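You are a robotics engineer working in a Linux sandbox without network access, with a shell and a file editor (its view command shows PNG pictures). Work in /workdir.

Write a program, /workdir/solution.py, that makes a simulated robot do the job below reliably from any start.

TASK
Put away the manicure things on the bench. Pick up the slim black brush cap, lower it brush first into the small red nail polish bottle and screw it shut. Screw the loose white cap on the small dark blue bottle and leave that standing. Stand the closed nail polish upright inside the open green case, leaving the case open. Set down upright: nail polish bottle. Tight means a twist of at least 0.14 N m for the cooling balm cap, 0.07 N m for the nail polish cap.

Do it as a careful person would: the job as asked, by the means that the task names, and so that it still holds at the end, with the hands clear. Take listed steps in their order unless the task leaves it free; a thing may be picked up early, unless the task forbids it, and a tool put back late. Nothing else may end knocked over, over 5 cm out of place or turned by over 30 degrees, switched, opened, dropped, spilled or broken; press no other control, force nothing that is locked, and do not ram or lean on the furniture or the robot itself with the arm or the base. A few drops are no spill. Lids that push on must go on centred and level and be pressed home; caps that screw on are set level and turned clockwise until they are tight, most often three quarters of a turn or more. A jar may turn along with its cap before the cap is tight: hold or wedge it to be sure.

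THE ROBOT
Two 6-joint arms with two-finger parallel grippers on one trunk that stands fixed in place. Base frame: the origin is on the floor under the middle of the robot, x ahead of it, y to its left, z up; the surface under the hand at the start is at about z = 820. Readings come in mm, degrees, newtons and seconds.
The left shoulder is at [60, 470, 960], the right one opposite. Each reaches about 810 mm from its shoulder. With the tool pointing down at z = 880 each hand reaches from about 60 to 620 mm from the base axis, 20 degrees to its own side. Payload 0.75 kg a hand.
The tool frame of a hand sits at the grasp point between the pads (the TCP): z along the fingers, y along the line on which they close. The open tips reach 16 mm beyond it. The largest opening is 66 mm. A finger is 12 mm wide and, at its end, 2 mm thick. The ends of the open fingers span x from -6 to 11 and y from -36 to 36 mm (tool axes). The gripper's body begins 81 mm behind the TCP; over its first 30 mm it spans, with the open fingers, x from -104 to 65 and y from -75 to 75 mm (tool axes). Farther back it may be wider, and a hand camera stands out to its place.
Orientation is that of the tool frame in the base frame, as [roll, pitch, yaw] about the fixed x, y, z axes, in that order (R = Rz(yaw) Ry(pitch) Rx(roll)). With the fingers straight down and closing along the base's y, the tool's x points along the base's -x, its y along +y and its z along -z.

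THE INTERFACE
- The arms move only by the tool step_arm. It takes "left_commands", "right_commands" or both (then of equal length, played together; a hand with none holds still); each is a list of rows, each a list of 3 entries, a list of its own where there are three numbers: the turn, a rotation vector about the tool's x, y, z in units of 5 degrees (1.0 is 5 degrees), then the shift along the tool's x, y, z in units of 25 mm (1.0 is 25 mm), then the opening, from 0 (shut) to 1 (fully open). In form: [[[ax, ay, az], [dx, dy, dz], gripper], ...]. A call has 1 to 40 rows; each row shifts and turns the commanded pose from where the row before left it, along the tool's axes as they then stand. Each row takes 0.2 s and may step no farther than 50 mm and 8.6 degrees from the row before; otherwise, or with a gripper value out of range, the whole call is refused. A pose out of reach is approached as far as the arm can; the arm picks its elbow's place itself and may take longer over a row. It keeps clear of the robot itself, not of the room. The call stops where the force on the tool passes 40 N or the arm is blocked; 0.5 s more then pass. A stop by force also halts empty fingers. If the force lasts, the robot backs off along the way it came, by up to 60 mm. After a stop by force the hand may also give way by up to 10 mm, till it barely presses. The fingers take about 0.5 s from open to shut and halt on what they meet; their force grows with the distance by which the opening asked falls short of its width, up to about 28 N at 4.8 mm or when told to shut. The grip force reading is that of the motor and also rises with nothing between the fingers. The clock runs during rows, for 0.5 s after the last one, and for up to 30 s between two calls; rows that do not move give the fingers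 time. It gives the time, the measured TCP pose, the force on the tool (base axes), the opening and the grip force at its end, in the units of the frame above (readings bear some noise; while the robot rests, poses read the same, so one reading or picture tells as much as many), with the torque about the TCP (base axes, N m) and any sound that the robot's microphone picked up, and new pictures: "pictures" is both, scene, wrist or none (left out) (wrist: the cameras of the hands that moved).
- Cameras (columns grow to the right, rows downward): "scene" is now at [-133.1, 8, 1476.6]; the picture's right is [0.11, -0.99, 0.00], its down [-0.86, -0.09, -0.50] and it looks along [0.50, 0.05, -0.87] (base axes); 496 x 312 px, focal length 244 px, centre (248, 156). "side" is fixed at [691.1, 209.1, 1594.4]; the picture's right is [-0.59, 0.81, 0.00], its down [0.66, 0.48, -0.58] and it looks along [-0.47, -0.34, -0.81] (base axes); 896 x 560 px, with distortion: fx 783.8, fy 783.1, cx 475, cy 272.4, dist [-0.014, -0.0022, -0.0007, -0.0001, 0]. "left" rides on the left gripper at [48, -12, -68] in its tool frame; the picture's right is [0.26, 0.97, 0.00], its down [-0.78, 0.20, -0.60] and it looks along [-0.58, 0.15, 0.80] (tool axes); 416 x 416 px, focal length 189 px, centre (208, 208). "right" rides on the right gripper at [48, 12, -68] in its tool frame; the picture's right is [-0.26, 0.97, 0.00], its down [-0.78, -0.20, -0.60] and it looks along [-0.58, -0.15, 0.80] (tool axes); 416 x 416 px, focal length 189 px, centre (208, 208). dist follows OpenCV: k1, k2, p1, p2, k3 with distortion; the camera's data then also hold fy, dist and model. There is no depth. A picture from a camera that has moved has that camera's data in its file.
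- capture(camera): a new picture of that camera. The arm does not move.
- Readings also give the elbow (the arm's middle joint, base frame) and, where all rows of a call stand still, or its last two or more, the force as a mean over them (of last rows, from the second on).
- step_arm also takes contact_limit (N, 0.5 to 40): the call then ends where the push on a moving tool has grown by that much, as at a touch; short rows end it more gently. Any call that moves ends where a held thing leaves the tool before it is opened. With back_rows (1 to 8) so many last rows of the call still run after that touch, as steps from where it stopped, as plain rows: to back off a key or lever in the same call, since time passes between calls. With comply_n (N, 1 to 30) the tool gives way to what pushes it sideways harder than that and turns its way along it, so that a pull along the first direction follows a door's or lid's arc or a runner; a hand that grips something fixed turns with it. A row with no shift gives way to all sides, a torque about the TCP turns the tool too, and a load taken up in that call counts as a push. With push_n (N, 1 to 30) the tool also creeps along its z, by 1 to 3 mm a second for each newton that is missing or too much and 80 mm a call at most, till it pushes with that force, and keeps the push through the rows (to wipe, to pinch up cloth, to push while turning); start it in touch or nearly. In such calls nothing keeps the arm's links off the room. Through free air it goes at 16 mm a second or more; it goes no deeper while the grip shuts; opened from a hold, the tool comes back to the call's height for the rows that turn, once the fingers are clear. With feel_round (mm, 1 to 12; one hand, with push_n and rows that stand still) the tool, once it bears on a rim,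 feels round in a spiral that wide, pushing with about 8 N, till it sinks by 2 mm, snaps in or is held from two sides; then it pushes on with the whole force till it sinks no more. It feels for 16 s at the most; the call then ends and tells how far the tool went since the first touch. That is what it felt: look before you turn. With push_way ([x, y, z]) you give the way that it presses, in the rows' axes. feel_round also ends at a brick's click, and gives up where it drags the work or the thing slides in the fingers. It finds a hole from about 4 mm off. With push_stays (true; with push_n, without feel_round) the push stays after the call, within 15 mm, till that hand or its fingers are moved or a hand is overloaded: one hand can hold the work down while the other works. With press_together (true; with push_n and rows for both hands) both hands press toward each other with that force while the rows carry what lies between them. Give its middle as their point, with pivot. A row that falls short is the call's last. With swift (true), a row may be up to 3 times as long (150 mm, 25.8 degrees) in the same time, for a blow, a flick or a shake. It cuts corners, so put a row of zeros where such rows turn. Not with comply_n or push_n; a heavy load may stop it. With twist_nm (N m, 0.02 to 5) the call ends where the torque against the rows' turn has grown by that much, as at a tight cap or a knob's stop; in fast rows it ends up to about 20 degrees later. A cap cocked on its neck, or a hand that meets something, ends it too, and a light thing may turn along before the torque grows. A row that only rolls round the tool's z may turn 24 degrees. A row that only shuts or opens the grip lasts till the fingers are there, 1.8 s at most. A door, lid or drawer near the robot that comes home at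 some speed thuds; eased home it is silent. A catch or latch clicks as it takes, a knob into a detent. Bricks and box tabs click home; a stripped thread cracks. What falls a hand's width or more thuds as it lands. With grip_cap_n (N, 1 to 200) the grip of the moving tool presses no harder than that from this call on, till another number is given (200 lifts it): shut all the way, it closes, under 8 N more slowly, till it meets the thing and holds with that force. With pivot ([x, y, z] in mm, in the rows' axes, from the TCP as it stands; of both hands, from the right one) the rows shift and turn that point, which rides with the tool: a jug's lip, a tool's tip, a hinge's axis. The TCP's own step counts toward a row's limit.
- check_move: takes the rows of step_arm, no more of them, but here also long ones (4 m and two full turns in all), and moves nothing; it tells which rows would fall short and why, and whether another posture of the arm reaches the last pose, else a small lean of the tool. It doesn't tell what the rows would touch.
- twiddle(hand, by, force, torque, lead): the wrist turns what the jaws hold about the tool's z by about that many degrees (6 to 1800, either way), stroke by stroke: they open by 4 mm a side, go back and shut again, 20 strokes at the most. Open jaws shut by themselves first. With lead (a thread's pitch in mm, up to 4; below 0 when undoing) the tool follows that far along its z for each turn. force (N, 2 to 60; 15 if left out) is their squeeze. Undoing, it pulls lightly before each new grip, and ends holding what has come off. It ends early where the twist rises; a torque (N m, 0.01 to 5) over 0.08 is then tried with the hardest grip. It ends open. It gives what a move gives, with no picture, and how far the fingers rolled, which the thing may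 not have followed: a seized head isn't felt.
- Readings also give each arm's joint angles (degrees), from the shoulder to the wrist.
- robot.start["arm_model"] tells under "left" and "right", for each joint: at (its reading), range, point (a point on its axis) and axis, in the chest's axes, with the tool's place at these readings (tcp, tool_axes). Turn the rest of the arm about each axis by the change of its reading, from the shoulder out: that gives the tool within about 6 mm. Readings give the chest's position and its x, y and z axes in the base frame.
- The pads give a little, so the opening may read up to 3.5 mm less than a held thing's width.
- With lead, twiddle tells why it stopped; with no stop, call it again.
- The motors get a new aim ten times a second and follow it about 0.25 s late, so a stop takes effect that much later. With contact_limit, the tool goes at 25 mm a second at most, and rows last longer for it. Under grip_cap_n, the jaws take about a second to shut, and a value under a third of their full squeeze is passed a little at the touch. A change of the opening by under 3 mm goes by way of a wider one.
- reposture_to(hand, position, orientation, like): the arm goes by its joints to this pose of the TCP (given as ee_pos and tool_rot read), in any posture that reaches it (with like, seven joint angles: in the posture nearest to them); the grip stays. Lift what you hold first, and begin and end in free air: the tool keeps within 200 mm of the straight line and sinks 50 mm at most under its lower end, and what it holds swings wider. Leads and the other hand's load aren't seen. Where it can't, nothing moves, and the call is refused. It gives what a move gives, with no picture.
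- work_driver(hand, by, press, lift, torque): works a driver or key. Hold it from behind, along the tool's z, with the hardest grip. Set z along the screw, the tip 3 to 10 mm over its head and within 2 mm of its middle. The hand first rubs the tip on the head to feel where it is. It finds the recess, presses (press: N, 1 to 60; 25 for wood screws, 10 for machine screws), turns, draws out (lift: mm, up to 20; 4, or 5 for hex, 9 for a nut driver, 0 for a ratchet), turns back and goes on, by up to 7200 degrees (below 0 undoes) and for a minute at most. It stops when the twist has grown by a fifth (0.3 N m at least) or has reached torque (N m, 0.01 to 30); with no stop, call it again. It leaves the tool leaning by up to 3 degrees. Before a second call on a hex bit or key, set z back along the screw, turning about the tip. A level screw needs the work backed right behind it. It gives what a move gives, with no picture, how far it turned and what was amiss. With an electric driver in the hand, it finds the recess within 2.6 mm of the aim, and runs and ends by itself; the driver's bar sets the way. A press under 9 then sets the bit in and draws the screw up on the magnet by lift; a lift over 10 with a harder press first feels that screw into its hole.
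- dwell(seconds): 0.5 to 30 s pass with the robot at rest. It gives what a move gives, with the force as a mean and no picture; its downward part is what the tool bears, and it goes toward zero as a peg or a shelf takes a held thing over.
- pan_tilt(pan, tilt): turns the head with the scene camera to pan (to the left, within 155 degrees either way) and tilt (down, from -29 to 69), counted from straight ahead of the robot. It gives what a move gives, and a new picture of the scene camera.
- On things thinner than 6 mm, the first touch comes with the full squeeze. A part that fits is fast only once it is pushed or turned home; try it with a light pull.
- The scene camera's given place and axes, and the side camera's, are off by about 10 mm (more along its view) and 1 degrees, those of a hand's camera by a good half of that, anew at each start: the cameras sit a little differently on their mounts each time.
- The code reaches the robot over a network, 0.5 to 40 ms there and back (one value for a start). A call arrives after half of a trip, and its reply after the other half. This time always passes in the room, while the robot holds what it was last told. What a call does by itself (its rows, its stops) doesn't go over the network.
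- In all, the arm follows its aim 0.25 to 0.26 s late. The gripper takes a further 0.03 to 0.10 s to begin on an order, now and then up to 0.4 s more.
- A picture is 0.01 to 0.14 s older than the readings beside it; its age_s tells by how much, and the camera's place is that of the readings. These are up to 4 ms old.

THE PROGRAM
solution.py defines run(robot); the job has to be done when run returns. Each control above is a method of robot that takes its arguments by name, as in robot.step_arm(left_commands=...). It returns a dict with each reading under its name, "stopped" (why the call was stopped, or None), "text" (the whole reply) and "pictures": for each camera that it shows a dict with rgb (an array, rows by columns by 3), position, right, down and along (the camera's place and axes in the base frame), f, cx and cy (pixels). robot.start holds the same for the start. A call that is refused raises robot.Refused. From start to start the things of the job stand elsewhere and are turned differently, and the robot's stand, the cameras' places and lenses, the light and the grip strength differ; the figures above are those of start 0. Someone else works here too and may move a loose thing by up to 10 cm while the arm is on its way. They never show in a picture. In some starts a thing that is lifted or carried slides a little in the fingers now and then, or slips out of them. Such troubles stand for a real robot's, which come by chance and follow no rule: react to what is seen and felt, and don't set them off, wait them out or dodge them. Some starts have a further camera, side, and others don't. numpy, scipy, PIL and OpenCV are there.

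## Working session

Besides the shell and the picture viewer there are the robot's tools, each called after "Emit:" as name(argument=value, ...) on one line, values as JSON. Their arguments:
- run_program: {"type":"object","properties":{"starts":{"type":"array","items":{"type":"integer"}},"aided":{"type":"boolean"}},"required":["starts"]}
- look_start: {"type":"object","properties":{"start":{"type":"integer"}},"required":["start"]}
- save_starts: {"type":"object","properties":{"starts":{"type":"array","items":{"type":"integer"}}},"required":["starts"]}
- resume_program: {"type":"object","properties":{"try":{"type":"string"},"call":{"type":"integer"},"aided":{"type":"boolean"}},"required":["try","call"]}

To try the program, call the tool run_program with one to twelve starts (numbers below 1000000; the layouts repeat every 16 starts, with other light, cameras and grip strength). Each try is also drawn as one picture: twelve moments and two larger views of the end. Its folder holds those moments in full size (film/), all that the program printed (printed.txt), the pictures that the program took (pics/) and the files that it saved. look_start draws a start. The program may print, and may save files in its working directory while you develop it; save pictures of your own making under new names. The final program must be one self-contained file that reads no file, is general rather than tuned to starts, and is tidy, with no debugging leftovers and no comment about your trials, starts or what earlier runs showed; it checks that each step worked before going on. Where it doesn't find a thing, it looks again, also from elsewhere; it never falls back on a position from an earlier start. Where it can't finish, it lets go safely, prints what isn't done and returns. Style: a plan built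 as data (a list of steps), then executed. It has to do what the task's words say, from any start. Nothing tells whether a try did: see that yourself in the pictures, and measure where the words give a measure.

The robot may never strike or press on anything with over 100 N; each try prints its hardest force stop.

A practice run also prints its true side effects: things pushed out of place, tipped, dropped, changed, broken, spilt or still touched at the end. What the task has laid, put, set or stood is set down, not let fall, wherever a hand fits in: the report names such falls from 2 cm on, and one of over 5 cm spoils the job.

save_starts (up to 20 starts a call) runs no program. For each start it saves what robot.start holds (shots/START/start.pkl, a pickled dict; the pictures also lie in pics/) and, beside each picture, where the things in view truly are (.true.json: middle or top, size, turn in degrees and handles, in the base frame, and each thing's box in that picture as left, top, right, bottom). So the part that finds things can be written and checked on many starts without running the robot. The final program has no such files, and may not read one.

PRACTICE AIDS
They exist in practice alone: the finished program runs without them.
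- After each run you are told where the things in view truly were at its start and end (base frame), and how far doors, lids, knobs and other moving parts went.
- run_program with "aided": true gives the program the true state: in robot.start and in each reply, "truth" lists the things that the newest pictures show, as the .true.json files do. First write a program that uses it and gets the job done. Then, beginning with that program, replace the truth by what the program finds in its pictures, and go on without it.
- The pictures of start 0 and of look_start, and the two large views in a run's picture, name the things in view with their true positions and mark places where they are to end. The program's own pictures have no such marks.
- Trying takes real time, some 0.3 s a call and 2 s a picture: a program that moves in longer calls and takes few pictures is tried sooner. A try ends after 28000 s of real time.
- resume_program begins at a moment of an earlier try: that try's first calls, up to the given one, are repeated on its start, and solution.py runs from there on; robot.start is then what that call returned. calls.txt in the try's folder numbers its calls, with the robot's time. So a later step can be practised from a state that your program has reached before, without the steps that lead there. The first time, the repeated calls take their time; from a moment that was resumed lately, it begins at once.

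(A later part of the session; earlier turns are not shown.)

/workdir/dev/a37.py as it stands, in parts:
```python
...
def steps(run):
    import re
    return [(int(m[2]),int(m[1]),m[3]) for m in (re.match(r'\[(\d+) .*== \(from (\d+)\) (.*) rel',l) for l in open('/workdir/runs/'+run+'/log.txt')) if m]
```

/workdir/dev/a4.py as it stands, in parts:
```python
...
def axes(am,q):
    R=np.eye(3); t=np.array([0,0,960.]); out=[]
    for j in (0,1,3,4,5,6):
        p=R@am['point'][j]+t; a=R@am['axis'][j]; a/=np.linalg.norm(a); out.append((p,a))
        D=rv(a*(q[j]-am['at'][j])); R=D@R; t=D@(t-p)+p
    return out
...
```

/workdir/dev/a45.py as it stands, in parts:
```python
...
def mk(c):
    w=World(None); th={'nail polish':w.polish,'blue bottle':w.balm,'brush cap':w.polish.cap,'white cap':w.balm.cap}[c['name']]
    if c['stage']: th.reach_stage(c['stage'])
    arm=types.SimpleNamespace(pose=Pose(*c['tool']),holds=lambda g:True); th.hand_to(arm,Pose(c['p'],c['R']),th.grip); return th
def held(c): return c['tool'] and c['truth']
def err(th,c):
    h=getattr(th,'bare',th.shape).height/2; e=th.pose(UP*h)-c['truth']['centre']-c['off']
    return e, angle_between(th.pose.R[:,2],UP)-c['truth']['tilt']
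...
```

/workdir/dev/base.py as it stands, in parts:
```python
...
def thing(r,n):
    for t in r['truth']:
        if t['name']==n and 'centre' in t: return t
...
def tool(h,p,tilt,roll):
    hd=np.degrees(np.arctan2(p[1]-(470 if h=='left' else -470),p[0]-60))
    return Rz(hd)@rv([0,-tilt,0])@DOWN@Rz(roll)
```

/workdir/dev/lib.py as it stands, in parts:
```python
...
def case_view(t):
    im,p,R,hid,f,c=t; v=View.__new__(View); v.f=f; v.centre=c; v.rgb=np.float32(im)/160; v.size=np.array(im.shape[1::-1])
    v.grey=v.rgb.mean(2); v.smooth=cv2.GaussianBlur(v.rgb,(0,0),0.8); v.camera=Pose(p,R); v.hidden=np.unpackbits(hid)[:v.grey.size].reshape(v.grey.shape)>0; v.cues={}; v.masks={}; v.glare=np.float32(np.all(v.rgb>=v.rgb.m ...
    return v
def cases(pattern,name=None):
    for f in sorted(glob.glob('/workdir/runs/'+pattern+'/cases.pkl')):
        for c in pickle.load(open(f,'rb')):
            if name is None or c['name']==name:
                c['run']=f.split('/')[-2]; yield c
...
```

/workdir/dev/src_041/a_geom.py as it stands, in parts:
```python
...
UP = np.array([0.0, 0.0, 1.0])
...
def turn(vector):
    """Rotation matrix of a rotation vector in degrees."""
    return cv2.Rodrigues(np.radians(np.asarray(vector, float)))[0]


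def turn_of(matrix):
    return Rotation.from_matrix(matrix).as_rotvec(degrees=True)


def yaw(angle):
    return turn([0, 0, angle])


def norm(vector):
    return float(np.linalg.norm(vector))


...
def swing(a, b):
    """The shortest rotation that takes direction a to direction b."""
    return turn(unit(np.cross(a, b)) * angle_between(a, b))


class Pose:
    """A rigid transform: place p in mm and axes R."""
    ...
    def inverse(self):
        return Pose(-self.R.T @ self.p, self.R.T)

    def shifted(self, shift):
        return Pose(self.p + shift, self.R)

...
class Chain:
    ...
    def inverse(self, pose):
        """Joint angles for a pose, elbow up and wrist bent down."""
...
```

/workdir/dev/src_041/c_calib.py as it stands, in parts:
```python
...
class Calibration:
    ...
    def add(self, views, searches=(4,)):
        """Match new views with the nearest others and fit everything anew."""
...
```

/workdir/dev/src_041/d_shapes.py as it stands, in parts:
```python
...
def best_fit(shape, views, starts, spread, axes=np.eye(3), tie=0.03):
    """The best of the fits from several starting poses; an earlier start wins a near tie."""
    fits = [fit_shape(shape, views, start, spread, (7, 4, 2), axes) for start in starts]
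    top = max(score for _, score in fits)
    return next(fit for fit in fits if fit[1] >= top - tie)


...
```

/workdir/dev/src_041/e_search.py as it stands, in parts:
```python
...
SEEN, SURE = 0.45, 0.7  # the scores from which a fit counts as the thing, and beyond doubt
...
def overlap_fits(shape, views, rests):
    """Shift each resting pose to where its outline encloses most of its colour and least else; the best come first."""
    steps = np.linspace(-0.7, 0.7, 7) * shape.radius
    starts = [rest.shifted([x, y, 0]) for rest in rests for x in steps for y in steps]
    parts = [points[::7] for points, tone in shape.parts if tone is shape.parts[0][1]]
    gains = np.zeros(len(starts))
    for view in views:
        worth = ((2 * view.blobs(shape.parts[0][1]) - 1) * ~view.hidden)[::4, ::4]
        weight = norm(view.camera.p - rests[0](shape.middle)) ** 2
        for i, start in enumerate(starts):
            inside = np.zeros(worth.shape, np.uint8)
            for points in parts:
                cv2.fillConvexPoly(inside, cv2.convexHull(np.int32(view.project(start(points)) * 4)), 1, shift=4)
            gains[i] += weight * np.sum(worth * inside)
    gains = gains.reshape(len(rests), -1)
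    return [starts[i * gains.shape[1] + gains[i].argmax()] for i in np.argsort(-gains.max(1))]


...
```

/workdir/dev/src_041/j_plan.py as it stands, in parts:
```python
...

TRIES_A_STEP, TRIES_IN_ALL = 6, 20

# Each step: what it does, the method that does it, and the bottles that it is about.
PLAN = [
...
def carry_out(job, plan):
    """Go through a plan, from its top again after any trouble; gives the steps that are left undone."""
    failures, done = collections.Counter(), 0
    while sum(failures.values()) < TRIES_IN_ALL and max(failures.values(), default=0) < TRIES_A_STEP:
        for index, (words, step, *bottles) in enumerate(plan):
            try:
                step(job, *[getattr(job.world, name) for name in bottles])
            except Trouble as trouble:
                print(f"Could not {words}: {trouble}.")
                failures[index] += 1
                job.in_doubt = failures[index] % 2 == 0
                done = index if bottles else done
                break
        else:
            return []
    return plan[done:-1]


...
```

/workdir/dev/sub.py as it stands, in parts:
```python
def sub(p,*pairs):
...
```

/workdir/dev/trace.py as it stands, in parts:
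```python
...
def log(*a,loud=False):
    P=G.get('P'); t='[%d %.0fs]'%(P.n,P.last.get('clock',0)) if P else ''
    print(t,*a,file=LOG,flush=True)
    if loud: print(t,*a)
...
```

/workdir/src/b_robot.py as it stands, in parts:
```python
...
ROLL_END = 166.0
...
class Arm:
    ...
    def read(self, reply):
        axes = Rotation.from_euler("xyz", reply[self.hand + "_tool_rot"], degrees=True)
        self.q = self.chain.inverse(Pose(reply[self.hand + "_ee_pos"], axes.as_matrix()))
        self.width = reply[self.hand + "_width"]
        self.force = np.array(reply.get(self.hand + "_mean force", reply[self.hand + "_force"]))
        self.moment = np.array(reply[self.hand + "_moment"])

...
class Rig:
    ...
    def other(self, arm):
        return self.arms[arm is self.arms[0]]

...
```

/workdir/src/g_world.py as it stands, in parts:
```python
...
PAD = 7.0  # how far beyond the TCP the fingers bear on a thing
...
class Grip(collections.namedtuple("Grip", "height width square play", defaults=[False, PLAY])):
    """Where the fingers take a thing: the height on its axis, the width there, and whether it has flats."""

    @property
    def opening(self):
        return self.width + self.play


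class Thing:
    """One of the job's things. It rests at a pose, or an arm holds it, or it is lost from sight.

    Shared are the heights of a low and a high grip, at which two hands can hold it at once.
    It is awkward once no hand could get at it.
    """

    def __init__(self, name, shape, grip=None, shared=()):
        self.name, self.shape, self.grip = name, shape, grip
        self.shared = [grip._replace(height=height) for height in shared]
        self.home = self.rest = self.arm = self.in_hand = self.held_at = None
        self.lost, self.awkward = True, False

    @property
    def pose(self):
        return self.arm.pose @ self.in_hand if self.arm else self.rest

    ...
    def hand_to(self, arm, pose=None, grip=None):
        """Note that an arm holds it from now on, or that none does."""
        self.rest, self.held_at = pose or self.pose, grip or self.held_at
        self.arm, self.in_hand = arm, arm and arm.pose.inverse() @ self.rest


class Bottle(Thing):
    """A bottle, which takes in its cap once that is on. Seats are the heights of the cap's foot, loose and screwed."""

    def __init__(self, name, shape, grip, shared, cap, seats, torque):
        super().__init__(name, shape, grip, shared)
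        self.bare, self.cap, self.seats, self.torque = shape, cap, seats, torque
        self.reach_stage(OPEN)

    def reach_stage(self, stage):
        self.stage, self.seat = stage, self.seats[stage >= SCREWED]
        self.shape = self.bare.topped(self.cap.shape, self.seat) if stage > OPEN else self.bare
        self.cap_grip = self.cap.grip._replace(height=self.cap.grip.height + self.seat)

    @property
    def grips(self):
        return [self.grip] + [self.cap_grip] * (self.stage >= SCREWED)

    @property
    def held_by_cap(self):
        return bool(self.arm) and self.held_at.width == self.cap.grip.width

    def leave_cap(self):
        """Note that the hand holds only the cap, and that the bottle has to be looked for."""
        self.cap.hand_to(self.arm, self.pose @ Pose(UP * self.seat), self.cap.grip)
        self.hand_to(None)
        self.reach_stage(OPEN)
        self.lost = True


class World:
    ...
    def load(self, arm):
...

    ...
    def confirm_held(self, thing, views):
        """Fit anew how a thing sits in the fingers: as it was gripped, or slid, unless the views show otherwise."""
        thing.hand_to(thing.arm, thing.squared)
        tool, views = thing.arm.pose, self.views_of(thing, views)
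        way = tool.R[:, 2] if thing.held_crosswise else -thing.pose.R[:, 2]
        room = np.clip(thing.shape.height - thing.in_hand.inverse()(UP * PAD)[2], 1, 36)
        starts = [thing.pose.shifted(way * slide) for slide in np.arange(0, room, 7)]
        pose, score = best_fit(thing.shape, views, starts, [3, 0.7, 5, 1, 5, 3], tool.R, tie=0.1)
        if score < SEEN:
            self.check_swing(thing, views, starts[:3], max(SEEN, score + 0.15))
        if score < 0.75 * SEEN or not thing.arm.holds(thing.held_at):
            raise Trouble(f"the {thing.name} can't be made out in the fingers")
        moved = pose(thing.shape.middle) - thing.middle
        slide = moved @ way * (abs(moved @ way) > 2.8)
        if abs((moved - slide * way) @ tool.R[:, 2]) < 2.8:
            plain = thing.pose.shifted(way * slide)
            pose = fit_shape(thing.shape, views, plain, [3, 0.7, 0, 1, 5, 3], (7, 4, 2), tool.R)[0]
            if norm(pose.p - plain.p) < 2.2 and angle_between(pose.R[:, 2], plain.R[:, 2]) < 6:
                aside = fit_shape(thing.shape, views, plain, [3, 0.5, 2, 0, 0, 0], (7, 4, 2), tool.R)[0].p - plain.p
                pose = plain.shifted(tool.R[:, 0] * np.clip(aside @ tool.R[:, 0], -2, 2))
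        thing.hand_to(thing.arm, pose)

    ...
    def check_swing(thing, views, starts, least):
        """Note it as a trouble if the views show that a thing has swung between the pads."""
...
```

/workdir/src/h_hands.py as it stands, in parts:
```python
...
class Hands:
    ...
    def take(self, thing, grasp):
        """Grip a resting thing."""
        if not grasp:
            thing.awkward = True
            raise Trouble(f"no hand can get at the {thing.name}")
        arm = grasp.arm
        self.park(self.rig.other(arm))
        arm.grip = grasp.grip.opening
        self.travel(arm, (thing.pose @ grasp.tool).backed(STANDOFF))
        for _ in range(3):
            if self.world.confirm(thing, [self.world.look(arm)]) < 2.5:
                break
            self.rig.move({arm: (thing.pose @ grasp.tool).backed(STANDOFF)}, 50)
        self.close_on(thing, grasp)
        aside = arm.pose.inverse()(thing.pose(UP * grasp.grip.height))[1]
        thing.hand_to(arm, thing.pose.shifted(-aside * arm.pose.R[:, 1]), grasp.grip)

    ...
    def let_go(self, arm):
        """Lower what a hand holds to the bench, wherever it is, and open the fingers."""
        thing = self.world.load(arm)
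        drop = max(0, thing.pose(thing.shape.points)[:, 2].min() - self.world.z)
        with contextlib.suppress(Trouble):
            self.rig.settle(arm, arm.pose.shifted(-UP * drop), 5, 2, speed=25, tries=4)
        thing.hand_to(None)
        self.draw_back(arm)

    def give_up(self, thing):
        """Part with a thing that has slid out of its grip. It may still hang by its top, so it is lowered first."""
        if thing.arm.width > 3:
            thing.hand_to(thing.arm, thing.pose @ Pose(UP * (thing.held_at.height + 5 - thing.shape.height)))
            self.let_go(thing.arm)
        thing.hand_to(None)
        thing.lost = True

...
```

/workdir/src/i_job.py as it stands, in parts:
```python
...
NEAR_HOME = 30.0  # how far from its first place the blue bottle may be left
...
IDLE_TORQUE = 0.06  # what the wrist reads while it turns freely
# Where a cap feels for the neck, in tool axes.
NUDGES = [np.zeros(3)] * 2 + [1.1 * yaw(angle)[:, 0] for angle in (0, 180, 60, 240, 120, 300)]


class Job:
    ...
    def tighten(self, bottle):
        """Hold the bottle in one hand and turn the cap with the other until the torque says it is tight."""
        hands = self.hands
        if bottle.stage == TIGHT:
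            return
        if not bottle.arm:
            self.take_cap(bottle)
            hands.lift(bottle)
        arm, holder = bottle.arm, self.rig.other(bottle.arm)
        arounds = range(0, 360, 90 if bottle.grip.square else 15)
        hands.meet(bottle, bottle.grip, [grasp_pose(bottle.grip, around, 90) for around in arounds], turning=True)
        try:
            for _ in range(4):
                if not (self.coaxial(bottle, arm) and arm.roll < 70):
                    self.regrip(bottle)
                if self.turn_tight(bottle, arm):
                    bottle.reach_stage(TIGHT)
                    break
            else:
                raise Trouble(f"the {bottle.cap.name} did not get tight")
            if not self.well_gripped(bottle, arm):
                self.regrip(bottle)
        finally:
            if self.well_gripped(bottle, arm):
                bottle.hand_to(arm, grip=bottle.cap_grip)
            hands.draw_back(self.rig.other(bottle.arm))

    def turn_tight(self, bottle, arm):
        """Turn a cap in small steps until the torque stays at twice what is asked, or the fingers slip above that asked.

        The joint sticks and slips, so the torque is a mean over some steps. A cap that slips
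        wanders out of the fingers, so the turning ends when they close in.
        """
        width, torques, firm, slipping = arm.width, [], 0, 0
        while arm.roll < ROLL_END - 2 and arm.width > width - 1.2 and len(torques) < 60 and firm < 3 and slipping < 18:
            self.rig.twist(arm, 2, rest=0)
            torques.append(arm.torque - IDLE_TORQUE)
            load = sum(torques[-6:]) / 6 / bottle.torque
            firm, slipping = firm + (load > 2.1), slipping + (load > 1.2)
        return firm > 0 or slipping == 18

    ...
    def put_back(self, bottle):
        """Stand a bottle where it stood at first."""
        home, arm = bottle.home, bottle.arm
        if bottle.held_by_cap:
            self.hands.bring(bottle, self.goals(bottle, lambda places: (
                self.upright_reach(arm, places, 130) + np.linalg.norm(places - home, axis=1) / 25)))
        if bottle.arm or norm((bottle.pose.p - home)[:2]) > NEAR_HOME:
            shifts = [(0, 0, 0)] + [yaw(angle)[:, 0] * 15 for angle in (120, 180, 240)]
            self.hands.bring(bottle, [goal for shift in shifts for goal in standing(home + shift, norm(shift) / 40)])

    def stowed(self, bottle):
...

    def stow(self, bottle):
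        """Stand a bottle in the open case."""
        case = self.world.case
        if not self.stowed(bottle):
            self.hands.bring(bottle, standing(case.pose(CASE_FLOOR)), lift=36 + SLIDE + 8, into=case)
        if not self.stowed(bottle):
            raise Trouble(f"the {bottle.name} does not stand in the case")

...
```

```bash
cd /workdir/dev; cat > a59.py <<'E'
from a45 import *
def one2(c):
    V=[case_view(t) for t in c['views']]; th=mk(c); th.hand_to(th.arm,th.squared); tool=th.arm.pose
    way = tool.R[:, 2] if th.held_crosswise else -th.pose.R[:, 2]
    room = np.clip(th.shape.height - th.in_hand.inverse()(UP * PAD)[2], 1, 36)
    starts = [th.pose.shifted(way * s) for s in np.arange(0, room, 7)]
    p0,s0=best_fit(th.shape, V, starts, [3, 0.7, 5, 1, 5, 3], tool.R, tie=0.1)
    pads = tool @ Pose(UP * PAD)
    sw = [pads @ Pose(R=turn([0, a, 0])) @ pads.inverse() for a in (18, -18, 36, -36, 54, -54)]
    p1,s1=best_fit(th.shape, V, [w @ s for s in starts[:3] for w in sw],[5, 0.7, 5, 1, 10, 3], pads.R)
    base=th.pose; out=[]
    for p,s in((p0,s0),(p1,s1)):
        th.hand_to(th.arm,p); e,t=err(th,c); out+=[s,norm(e[:2]),e[2],t,turn_of(tool.R.T@p.R@base.R.T@tool.R)[1]]
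    return (c['run'],c['n'],c['name'],c['stage'],len(V),*out)
R=[]
for f in sorted(glob.glob('/workdir/runs/02[3-9]*')+glob.glob('/workdir/runs/0[34]*')):
    C=[c for c in cases(f.split('/')[-1]) if held(c) and 'cap' not in c['name']]
    with mp.Pool(2) as p: R+=p.map(one2,C)
pickle.dump(R,open('swing.pkl','wb'))
E
time python3 a59.py; python3 - <<'E'
import pickle
R=pickle.load(open('/workdir/dev/swing.pkl','rb')); print(len(R))
for r in R:
    if r[6]>4 or abs(r[8])>6 or (r[10]>r[5]+0.03 and abs(r[14])>9):
        print(r[0][:3]+r[0][9:],r[1],r[2][:4],r[3],'v',r[4],'| %.2f xy%.1f z%.1f t%.0f sw%.0f | %.2f xy%.1f z%.1f t%.0f sw%.0f'%r[5:])
E
```

```text
445
02321 236 nail 3 v 1 | 1.00 xy4.5 z2.7 t3 sw-3 | 1.00 xy4.3 z2.4 t2 sw-3
02433 426 blue 3 v 1 | 0.86 xy1.5 z-0.8 t-0 sw1 | 0.97 xy9.7 z12.0 t37 sw-36
02535 128 nail 3 v 1 | 0.91 xy2.4 z9.2 t9 sw-10 | 0.90 xy1.7 z2.7 t2 sw-2
02537 214 blue 3 v 1 | 0.84 xy1.5 z1.5 t1 sw5 | 0.95 xy7.9 z11.3 t20 sw-23
02537 239 nail 3 v 1 | 1.00 xy4.6 z2.5 t4 sw-4 | 1.00 xy4.2 z2.0 t3 sw-3
02942 293 blue 3 v 1 | 0.82 xy1.5 z-0.1 t1 sw3 | 0.94 xy9.0 z15.4 t29 sw-32
02945 262 nail 3 v 1 | 0.95 xy4.9 z6.4 t6 sw-5 | 0.85 xy4.7 z1.9 t2 sw-1
02948 338 blue 3 v 1 | 0.93 xy1.7 z0.8 t-1 sw1 | 0.96 xy16.1 z18.8 t49 sw-49
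03249 235 blue 3 v 1 | 0.00 xy63.0 z54.1 t-89 sw-0 | 0.00 xy60.8 z55.9 t-73 sw18
03253 227 nail 3 v 1 | 1.00 xy4.8 z2.2 t2 sw-2 | 1.00 xy4.7 z1.9 t2 sw-2
03661 354 nail 3 v 1 | 0.88 xy4.5 z10.3 t6 sw-7 | 0.81 xy3.2 z1.7 t-1 sw1
03863 245 nail 3 v 1 | 0.77 xy1.7 z10.7 t11 sw-12 | 0.88 xy3.9 z6.0 t9 sw-10
03863 438 blue 3 v 1 | 0.94 xy2.3 z0.5 t-0 sw1 | 1.00 xy13.5 z17.8 t42 sw-45
03964 257 blue 3 v 1 | 0.94 xy0.2 z0.3 t-1 sw1 | 1.00 xy15.3 z17.2 t50 sw-50
04069 102 nail 3 v 1 | 0.75 xy2.3 z5.3 t6 sw-8 | 0.90 xy1.5 z1.5 t1 sw-3
04069 291 nail 3 v 1 | 1.00 xy4.2 z3.1 t2 sw-3 | 0.99 xy4.0 z2.7 t2 sw-2
04070 220 blue 3 v 1 | 0.94 xy0.4 z-0.9 t-1 sw0 | 0.99 xy15.8 z17.7 t46 sw-47
04177 358 nail 3 v 1 | 0.98 xy5.6 z-0.3 t-0 sw-2 | 0.94 xy5.6 z-0.6 t-0 sw-1
04178 148 blue 0 v 1 | 0.48 xy14.6 z10.9 t2 sw3 | 0.76 xy8.4 z11.3 t10 sw-10
04178 180 blue 0 v 2 | 0.36 xy4.5 z2.8 t-4 sw-6 | 0.61 xy2.3 z0.8 t1 sw-11
04180 237 nail 3 v 1 | 0.72 xy7.9 z3.7 t9 sw-8 | 0.73 xy4.6 z-0.1 t0 sw1
04180 266 blue 0 v 1 | 0.81 xy0.9 z-0.3 t1 sw2 | 0.90 xy7.6 z14.8 t46 sw-47
04181 115 nail 3 v 1 | 0.20 xy31.0 z-18.6 t-49 sw4 | 0.73 xy1.0 z0.1 t1 sw53
04181 117 nail 3 v 1 | 0.21 xy31.1 z-18.7 t-48 sw4 | 0.72 xy0.9 z0.1 t1 sw53
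04181 119 nail 3 v 1 | 0.15 xy29.1 z-16.6 t-49 sw4 | 0.73 xy0.5 z0.2 t0 sw53
04181 426 blue 3 v 1 | 0.92 xy1.7 z0.7 t1 sw1 | 0.97 xy14.6 z17.3 t43 sw-43
04181 447 blue 3 v 1 | 0.81 xy1.4 z-0.3 t-1 sw1 | 0.92 xy9.5 z14.5 t39 sw-40
04283 185 nail 2 v 1 | 0.62 xy1.3 z1.7 t1 sw-1 | 0.70 xy2.8 z12.7 t14 sw-15
04285 502 blue 3 v 1 | 0.87 xy1.2 z-0.4 t-0 sw1 | 0.94 xy9.1 z12.7 t34 sw-35
04287 145 nail 3 v 1 | 0.63 xy13.0 z-1.4 t-18 sw-2 | 0.98 xy0.3 z-0.7 t-0 sw18
real	0m40.388s
user	1m8.522s
sys	0m3.910s
```

```bash
cd /workdir; cat > solution.py <<'E'
import cv2, numpy as np
def run(robot):
    ims=[]
    for cam in ('scene','left','right'):
        r=robot.capture(camera=cam); ims.append(cv2.resize(np.asarray(r['pictures'][cam]['rgb'])[...,::-1],(416,416)))
    print([(t['name'],t['centre'],t['tilt']) for t in r['truth'] if t['name']=='nail polish bottle'])
    cv2.imwrite('look.png',np.hstack(ims))
E
```

```text
(no output)
```

Emit:
resume_program(try="041_start81", call=112, aided=true)

```text
start 81: the program ran to its end; ended at 146 s after 3 calls; force stops 0; side effects: bench polish tipped; bench polish/cap is still touched; picture: runs/043_start81/film.png
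truly, at the start (base frame, mm): nail polish bottle middle [363.0, -170.0, 837.0], turned -97.0 degrees; cooling balm bottle middle [465.0, 43.0, 854.0], turned 151.0 degrees; travel soap case top [366.0, 170.0, 823.0], turned 77.0 degrees; travel soap case lid middle [315.0, 181.0, 887.0], turned to 120.0 degrees (shut 0.0, open 140.0); travel soap case middle [366.0, 170.0, 838.0], turned 77.0 degrees; cooling balm cap middle [390.0, 0.0, 829.0], turned -90.0 degrees; nail polish cap middle [450.0, -200.0, 850.0], turned -90.0 degrees; hand soap pump middle [604.0, 250.0, 975.0], slid to -0.0 (shut 0.0, open 12.0); lipstick cap middle [590.0, -270.0, 871.0], turned -90.0 degrees; lipstick middle [590.0, -270.0, 853.0], turned -90.0 degrees; makeup sponge middle [605.0, -200.0, 834.0]; hand soap bottle middle [615.0, 250.0, 886.0], turned -90.0 degrees; mouthwash cap middle [605.0, 370.0, 982.0], turned -90.0 degrees
truly, at the end (base frame, mm): nail polish bottle middle [366.0, -49.0, 901.0], turned 11.0 degrees; cooling balm bottle middle [465.0, 43.0, 854.0], turned 151.0 degrees; travel soap case top [366.0, 170.0, 823.0], turned 77.0 degrees; nail polish cap middle [369.0, -63.0, 916.0], turned 18.0 degrees; cooling balm cap middle [390.0, 0.0, 829.0], turned -90.0 degrees; travel soap case lid middle [315.0, 181.0, 887.0], turned to 120.0 degrees (shut 0.0, open 140.0); travel soap case middle [366.0, 170.0, 838.0], turned 77.0 degrees; wax pot middle [640.0, -72.0, 864.0], turned -110.0 degrees; middle bench drawer middle [510.0, 149.0, 669.0], slid to 0.0 (shut 0.0, open 400.0); hand soap pump middle [604.0, 250.0, 975.0], slid to -0.0 (shut 0.0, open 12.0); hand soap bottle middle [615.0, 250.0, 886.0], turned -90.0 degrees; gel nail tip middle [690.0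, 136.0, 849.0], turned -90.0 degrees; gel nail tip middle [690.0, 155.0, 849.0], turned -90.0 degrees; nail tip stand middle [690.0, 155.0, 833.0], turned -90.0 degrees; gel nail tip middle [690.0, 174.0, 849.0], turned -90.0 degrees; face cream lid middle [730.0, -220.0, 866.0], turned -90.0 degrees
truly, parts that move: travel soap case lid turns from 0 (shut) to 140 (open) degrees: 120 at the start, 120 to 120 on the way, 120 at the end; hand soap pump slides from 0 (shut) to 12 (open) mm: -0 at the start, -0 to -0 on the way, -0 at the end; sprung arm of the tongs turns from 0 (shut) to 12 (open) degrees: 12 at the start, 12 to 12 on the way, 12 at the end; right bench drawer slides from 0 (shut) to 400 (open) mm: 0 at the start, 0 to 0 on the way, 0 at the end; middle bench drawer slides from 0 (shut) to 400 (open) mm: 0 at the start, 0 to 0 on the way, 0 at the end
[('nail polish bottle', [366.0, -49.0, 901.0], 44)]
```

Emit:
resume_program(try="041_start81", call=113, aided=true)

```text
start 81: the program ran to its end; ended at 152 s after 3 calls; force stops 0; side effects: bench polish tipped; bench polish/cap is still touched; picture: runs/044_start81/film.png
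truly, at the start (base frame, mm): nail polish bottle middle [363.0, -170.0, 837.0], turned -97.0 degrees; cooling balm bottle middle [465.0, 43.0, 854.0], turned 151.0 degrees; travel soap case top [366.0, 170.0, 823.0], turned 77.0 degrees; travel soap case lid middle [315.0, 181.0, 887.0], turned to 120.0 degrees (shut 0.0, open 140.0); travel soap case middle [366.0, 170.0, 838.0], turned 77.0 degrees; cooling balm cap middle [390.0, 0.0, 829.0], turned -90.0 degrees; nail polish cap middle [450.0, -200.0, 850.0], turned -90.0 degrees; hand soap pump middle [604.0, 250.0, 975.0], slid to -0.0 (shut 0.0, open 12.0); lipstick cap middle [590.0, -270.0, 871.0], turned -90.0 degrees; lipstick middle [590.0, -270.0, 853.0], turned -90.0 degrees; makeup sponge middle [605.0, -200.0, 834.0]; hand soap bottle middle [615.0, 250.0, 886.0], turned -90.0 degrees; mouthwash cap middle [605.0, 370.0, 982.0], turned -90.0 degrees
truly, at the end (base frame, mm): nail polish bottle middle [367.0, -49.0, 901.0], turned 11.0 degrees; cooling balm bottle middle [465.0, 43.0, 854.0], turned 151.0 degrees; travel soap case top [366.0, 170.0, 823.0], turned 77.0 degrees; nail polish cap middle [369.0, -63.0, 916.0], turned 18.0 degrees; cooling balm cap middle [390.0, 0.0, 829.0], turned -90.0 degrees; travel soap case lid middle [315.0, 181.0, 887.0], turned to 120.0 degrees (shut 0.0, open 140.0); travel soap case middle [366.0, 170.0, 838.0], turned 77.0 degrees; wax pot middle [640.0, -72.0, 864.0], turned -110.0 degrees; mouthwash cap middle [605.0, 370.0, 982.0], turned -90.0 degrees; mouthwash bottle middle [605.0, 370.0, 904.0], turned -90.0 degrees; hand soap pump middle [604.0, 250.0, 975.0], slid to -0.0 (shut 0.0, open 12.0); middle bench drawer middle [510.0, 149.0, 669.0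], slid to 0.0 (shut 0.0, open 400.0); toothbrush middle [575.0, 534.0, 827.0], turned -86.0 degrees; hand soap bottle middle [615.0, 250.0, 886.0], turned -90.0 degrees; face cream lid middle [730.0, -220.0, 866.0], turned -90.0 degrees; gel nail tip middle [690.0, 136.0, 849.0], turned -90.0 degrees
truly, parts that move: travel soap case lid turns from 0 (shut) to 140 (open) degrees: 120 at the start, 120 to 120 on the way, 120 at the end; hand soap pump slides from 0 (shut) to 12 (open) mm: -0 at the start, -0 to -0 on the way, -0 at the end; middle bench drawer slides from 0 (shut) to 400 (open) mm: 0 at the start, 0 to 0 on the way, 0 at the end
[('nail polish bottle', [367.0, -49.0, 901.0], 44)]
```

```bash
cd /workdir/dev; cat > x.py <<'E'
from sub import sub
sub('src/g_world.py',
("""        if score < SEEN:
            self.check_swing(thing, views, starts[:3], max(SEEN, score + 0.15))
""","""        if score < 0.8:
            self.check_swing(thing, views, starts[:3], max(SEEN, score + 0.2))
"""),
("""    It is awkward once no hand could get at it.
""","""    It is awkward once no hand could get at it, and strayed once it has left the fingers by itself.
"""),
("self.lost, self.awkward = True, False","self.lost, self.awkward, self.strayed = True, False, False"))
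sub('src/h_hands.py',
("""        thing.hand_to(None)
        thing.lost = True

    def watch""","""        thing.hand_to(None)
        thing.lost = thing.strayed = True

    def watch"""),
("""        \"\"\"Grip a resting thing.\"\"\"
""","""        \"\"\"Grip a resting thing.\"\"\"
        thing.strayed = False
"""))
sub('src/i_job.py',
("if bottle.arm or norm((bottle.pose.p - home)[:2]) > NEAR_HOME:","if bottle.arm or bottle.strayed or norm((bottle.pose.p - home)[:2]) > NEAR_HOME:"),
("""        if not self.stowed(bottle):
            self.hands.bring""","""        if bottle.strayed or not self.stowed(bottle):
            self.hands.bring"""))
E
python3 x.py; sed -i 's#/workdir/runs/0\[34\]\*#/workdir/runs/0[234]*#' a56.py; sed -i "s#for f in sorted(glob.glob('/workdir/runs/0\[234\]\*')):#for f in sorted(glob.glob('/workdir/runs/0[234]*'))[10:]:#" a56.py; time python3 a56.py 2>&1 | tail -20
```

```text
022_start15 182 blue bottle 2 ade out in the fingers [-27.  107.9  91.7] 45.2 0
023_start17 60 brush cap 1 s swung in the fingers [-0.3 -1.6 -0.1] -2.8 10
024_start34 150 blue bottle 1 s swung in the fingers [-0.4  0.2 -0.3] 2.7 0
032_start49 235 blue bottle 1 ade out in the fingers [-29.8 -55.5  54.1] -89.3 90
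040_start72 229 blue bottle 1 s swung in the fingers [ 0.7  1.1 -0.2] 0.7 5
041_start78 148 blue bottle 1 s swung in the fingers [-8.2  2.  11.3] 9.7 1
041_start78 180 blue bottle 2 s swung in the fingers [ 1.4 -1.8  0.8] 0.9 71
041_start81 115 nail polish 1 s swung in the fingers [1.  0.  0.1] 0.7 53
041_start81 117 nail polish 1 s swung in the fingers [0.8 0.4 0.1] 0.8 53
041_start81 119 nail polish 1 s swung in the fingers [0.4 0.3 0.2] 0.1 53
042_start87 145 nail polish 1 s swung in the fingers [-0.3 -0.1 -0.7] -0.3 19
990
real	1m3.784s
user	1m45.536s
sys	0m5.488s
```

```bash
cd /workdir/dev; cat > a60.py <<'E'
import glob,re,numpy as np,sys
np.set_printoptions(precision=1,suppress=True)
f3=lambda s:np.array(s.split(),float)
for f in sorted(glob.glob('/workdir/runs/%s/log.txt'%(sys.argv[1] if len(sys.argv)>1 else '04[0-2]*'))):
    out=[]; last=None
    for l in open(f):
        if 'pair w' in l:
            m=re.findall(r'\[([^\]]*)\]',l)[1:]; last=(f3(m[0]),f3(m[1]) if len(m)>1 else np.zeros(2))
        if 'enter' in l and ' b [' in l:
            m=re.findall(r'\[([^\]]*)\]',l)[1:]; at=f3(m[1])
            out.append('%s%s est(%.1f %.1f) tru(%.1f %.1f)'%(l.split()[3][0],l.split('] ')[3][0] if not out else '',*last[0][:2],*last[1])+(' end(%.1f %.1f %.1f)'%tuple(at) if 'True' in l else ''))
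    print(f.split('/')[-2][-2:],' | '.join(out))
E
python3 a60.py
```

```text
68 Tr est(0.9 0.3) tru(0.9 0.5) end(0.8 -0.1 4.8)
69 Fr est(0.2 -0.8) tru(0.5 -0.9) | F est(0.9 0.2) tru(0.9 0.5) | F est(2.1 -0.3) tru(1.4 -0.4) | T est(-0.2 -0.4) tru(-0.9 -0.5) end(-0.3 -0.3 3.6)
70 Tl est(-0.9 1.3) tru(-0.1 2.2) end(0.1 -0.5 4.2)
71 Tl est(-0.5 3.0) tru(-0.7 3.1) end(-3.0 1.1 9.6)
72 Tr est(0.8 -0.5) tru(1.4 -0.4) end(-0.8 0.9 3.8)
73 Tl est(-1.3 1.1) tru(-2.1 0.7) end(-0.2 -0.3 5.0)
74 Tl est(-1.4 0.3) tru(-1.2 0.7) end(-1.0 0.1 5.4)
75 Fr est(-1.0 0.3) tru(-0.9 -0.5) | T est(-1.8 0.6) tru(-1.4 0.4) end(-0.7 -0.1 6.0)
76 Tl est(-1.1 -1.4) tru(-1.7 -1.0) end(-0.2 0.4 6.9)
77 Fr est(0.8 -0.1) tru(1.7 1.0) | T est(0.8 -0.1) tru(0.0 0.0) end(-0.5 0.4 4.6)
78 Fr est(0.6 -0.7) tru(0.0 0.0) | F est(0.9 -0.6) tru(1.4 -0.4) | F est(1.3 -0.4) tru(0.9 0.5) | T est(-0.3 -0.5) tru(-0.5 0.9) end(-1.9 -0.4 4.7)
79 
80 Fr est(-0.1 -0.9) tru(0.5 -0.9) | T est(-0.1 -0.7) tru(-0.9 -0.5) end(-0.4 0.4 6.8)
81 Tl est(-0.8 -1.3) tru(-1.7 -1.0) end(-1.2 0.9 8.3)
82 Fr est(0.7 -0.1) tru(0.9 0.5) | F est(1.1 0.1) tru(0.0 0.0) | F est(1.9 -0.2) tru(2.2 0.1) | T est(-0.4 -0.2) tru(-0.4 -1.4) end(-1.2 -0.4 4.2)
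83 Fr est(0.7 0.8) tru(1.8 1.0) | F est(0.3 1.0) tru(1.7 1.0) | F est(2.1 0.9) tru(3.1 0.6) | T est(-0.3 0.6) tru(0.4 1.4) end(-1.8 0.2 5.9)
84 Tr est(-0.8 0.5) tru(-1.4 0.4) end(-0.5 0.1 5.5)
85 Fr est(0.6 -0.9) tru(0.5 -0.9) | F est(0.7 -0.6) tru(0.5 -0.9) | T est(1.9 -0.6) tru(1.4 -0.3) end(1.5 0.1 5.5)
86 Fl est(1.1 -1.5) tru(1.0 -1.7) | F est(2.1 -1.9) tru(1.5 -2.6) | F est(1.7 -1.5) tru(1.9 -1.2) | T est(-0.1 -1.2) tru(0.5 -0.9) end(-1.6 0.7 4.0)
87 Fl est(-2.1 0.1) tru(-2.2 -0.2) | T est(-2.2 -0.2) tru(-1.7 -1.0) end(0.1 -0.1 5.7)
```

```bash
cd /workdir; grep -h "  tight" runs/04[0-2]*/log.txt | grep "w1[34]" | sed -E 's/.*(True|False) (.).*w1[34]\.. /\1 \2 /; s/\[.*//' | cut -c1-150
```

```text
True r 7 26 12 22 6 28 10 29 10 32 27 29 20 
True r 21 8 9 27 13 30 26 29 20 34 
True r 6 4 7 8 11 9 8 40 12 35 17 40 21 35 
True r 21 10 18 26 23 8 17 32 32 34 
True r 26 12 9 21 6 31 29 19 24 13 14 11 14 11 37 22 24 8 16 15 23 20 14 
True r 24 21 26 26 13 29 23 26 
True r -1 9 6 10 5 5 10 32 31 31 6 13 26 23 19 23 10 16 25 7 28 26 29 
True r 5 6 10 6 9 9 14 12 34 26 17 33 14 13 
True r 9 25 15 28 20 12 19 26 9 33 16 33 33 17 
True r 10 15 29 26 30 20 15 28 
True r 16 7 10 9 9 28 34 9 31 30 38 42 
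True r 4 30 4 28 30 28 31 22 35 
True l 18 6 21 16 25 9 28 25 15 28 17 21 7 7 17 19 4 -3 7 17 10 17 22 16 16 13 19 7 16 
True r 9 8 29 11 32 13 31 14 31 37 
True l 5 16 7 13 21 6 11 6 23 7 9 24 13 11 24 23 8 10 26 14 11 30 13 6 27 7 6 10 30 10 30 32 8 28 
True r 3 7 10 13 9 9 34 38 33 12 15 
True l -1 21 13 19 5 4 26 28 25 29 19 16 1 25 29 18 21 14 28 
True r 4 11 1 8 32 11 12 6 10 32 14 12 38 38 13 31 
True r 5 2 3 8 10 7 11 37 45 36 14 35 
```

```bash
cd /workdir/dev; cat > x.py <<'E'
from sub import sub
sub('src/g_world.py',
("""    @property
    def squared(self):
        \"\"\"Its pose as the pads line it up: midway between them and parallel to them.\"\"\"
        held, flat = self.in_hand, np.array([1, 0, 1])
        height = held.inverse()(UP * PAD)[2]
""","""    @property
    def pad_height(self):
        \"\"\"The height on its axis at which the pads bear on it.\"\"\"
        return self.in_hand.inverse()(UP * PAD)[2]

    @property
    def squared(self):
        \"\"\"Its pose as the pads line it up: midway between them and parallel to them.\"\"\"
        held, height, flat = self.in_hand, self.pad_height, np.array([1, 0, 1])
"""),
("thing.shape.height - thing.in_hand.inverse()(UP * PAD)[2], 1, 36)","thing.shape.height - thing.pad_height, 1, 36)"))
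sub('src/h_hands.py',
("thing.held_at.height + 5 - thing.shape.height","thing.pad_height + 5 - thing.shape.height"))
sub('src/i_job.py',
("""# Where a cap feels for the neck, in tool axes.
NUDGES = [np.zeros(3)] * 2 + [1.1 * yaw(angle)[:, 0] for angle in (0, 180, 60, 240, 120, 300)]
""","""# Where a cap feels for the neck, in tool axes.
NUDGES = [(x, y, 0) for x, y in ((-0.4, 0), (-1.2, 0), (0, 0), (1.1, 0), (-0.7, 1), (-0.7, -1), (0.5, 1), (0.5, -1))]
"""))
sub('src/j_plan.py',
("""TRIES_A_STEP, TRIES_IN_ALL = 6, 20
""","""TRIES_A_STEP, TRIES_IN_ALL = 6, 20
SETBACKS = (Trouble, ValueError, cv2.error)  # the last two come from a fit that a picture can't support
"""),
("except Trouble as trouble:","except SETBACKS as trouble:"),
("contextlib.suppress(Trouble)","contextlib.suppress(*SETBACKS)"))
E
python3 x.py; cd ..; cat src/*.py > /tmp/all.py; awk 'length>118{print FILENAME":"FNR": "length}' src/*.py; python3 - <<'E'
import re,ast,collections
s=open('/tmp/all.py').read(); t=ast.parse(s)
names=set()
for n in ast.walk(t):
    if isinstance(n,(ast.FunctionDef,ast.ClassDef)): names.add(n.name)
    if isinstance(n,ast.Name) and isinstance(n.ctx,ast.Store): names.add(n.id)
    if isinstance(n,ast.Attribute) and isinstance(n.ctx,ast.Store): names.add(n.attr)
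    if isinstance(n,ast.arg): names.add(n.arg)
loads=collections.Counter()
for n in ast.walk(t):
    if isinstance(n,ast.Name) and isinstance(n.ctx,ast.Load): loads[n.id]+=1
    if isinstance(n,ast.Attribute) and isinstance(n.ctx,ast.Load): loads[n.attr]+=1
print([n for n in names if not loads[n]])
# unused locals / args
for f in ast.walk(t):
    if isinstance(f,ast.FunctionDef):
        st={n.id for n in ast.walk(f) if isinstance(n,ast.Name) and isinstance(n.ctx,ast.Store)}|{a.arg for a in f.args.args}
        ld={n.id for n in ast.walk(f) if isinstance(n,ast.Name) and isinstance(n.ctx,ast.Load)}
        u=st-ld-{'_'}
        if u: print(f.name,u)
E
python3 -m pyflakes /tmp/all.py 2>&1 | head
```

```text
src/e_search.py:32: 119
src/g_world.py:76: 119
src/i_job.py:216: 121
src/i_job.py:222: 119
['__call__', 'run', '_', '__matmul__']
tighten {'holder'}
python3.13: No module named pyflakes
```

```bash
cd /workdir/dev; cat > x.py <<'E'
from sub import sub
sub('src/e_search.py',
('"""Shift each resting pose to where its outline encloses most of its colour and least else; the best come first."""','"""Shift each resting pose to where its outline holds most of its colour and least else; best first."""'))
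sub('src/g_world.py',
('"""A bottle, which takes in its cap once that is on. Seats are the heights of the cap\'s foot, loose and screwed."""','"""A bottle, which takes in its cap once that is on. Seats: the heights of the cap\'s foot, loose and screwed."""'))
sub('src/i_job.py',
("        arm, holder = bottle.arm, self.rig.other(bottle.arm)\n        arounds","        arm = bottle.arm\n        arounds"),
('''"""Turn a cap in small steps until the torque stays at twice what is asked, or the fingers slip above that asked.

        The joint sticks and slips, so the torque is a mean over some steps. A cap that slips
        wanders out of the fingers, so the turning ends when they close in.
        """''','''"""Turn a cap until the torque stays at twice the tight one, or the fingers keep slipping above that.

        The joint sticks and slips, so the torque is a mean over some small steps. A cap that
        slips wanders out of the fingers, so the turning also ends when they close in.
        """'''),
("""        while arm.roll < ROLL_END - 2 and arm.width > width - 1.2 and len(torques) < 60 and firm < 3 and slipping < 18:
""","""        for _ in range(60):
            if arm.roll >= ROLL_END - 2 or arm.width <= width - 1.2 or firm == 3 or slipping == 18:
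                break
"""))
E
python3 x.py; cd ..; sed -i '1i """Puts away the manicure things: closes the nail polish and the blue bottle, and stands the polish in its case.\n\nThe arms are first calibrated on pictures of the bench. Things are found and followed by fitting their\nshapes to the hand cameras'"'"' pictures. PLAN, at the end of the file, lists the steps of the job.\n"""' src/a_geom.py; head -8 src/a_geom.py; cat src/*.py > solution.py; python3 -m py_compile solution.py; wc -l solution.py; grep -n "open(\|print(\|os\.\|pickle\|truth" solution.py
```

```text
"""Puts away the manicure things: closes the nail polish and the blue bottle, and stands the polish in its case.

The arms are first calibrated on pictures of the bench. Things are found and followed by fitting their
shapes to the hand cameras' pictures. PLAN, at the end of the file, lists the steps of the job.
"""
import collections
import contextlib
import copy
1990 solution.py
1974:                print(f"Could not {words}: {trouble}.")
1990:    print("Not done: " + "; ".join(step[0] for step in undone) + "." if undone else "The job is done.")
```

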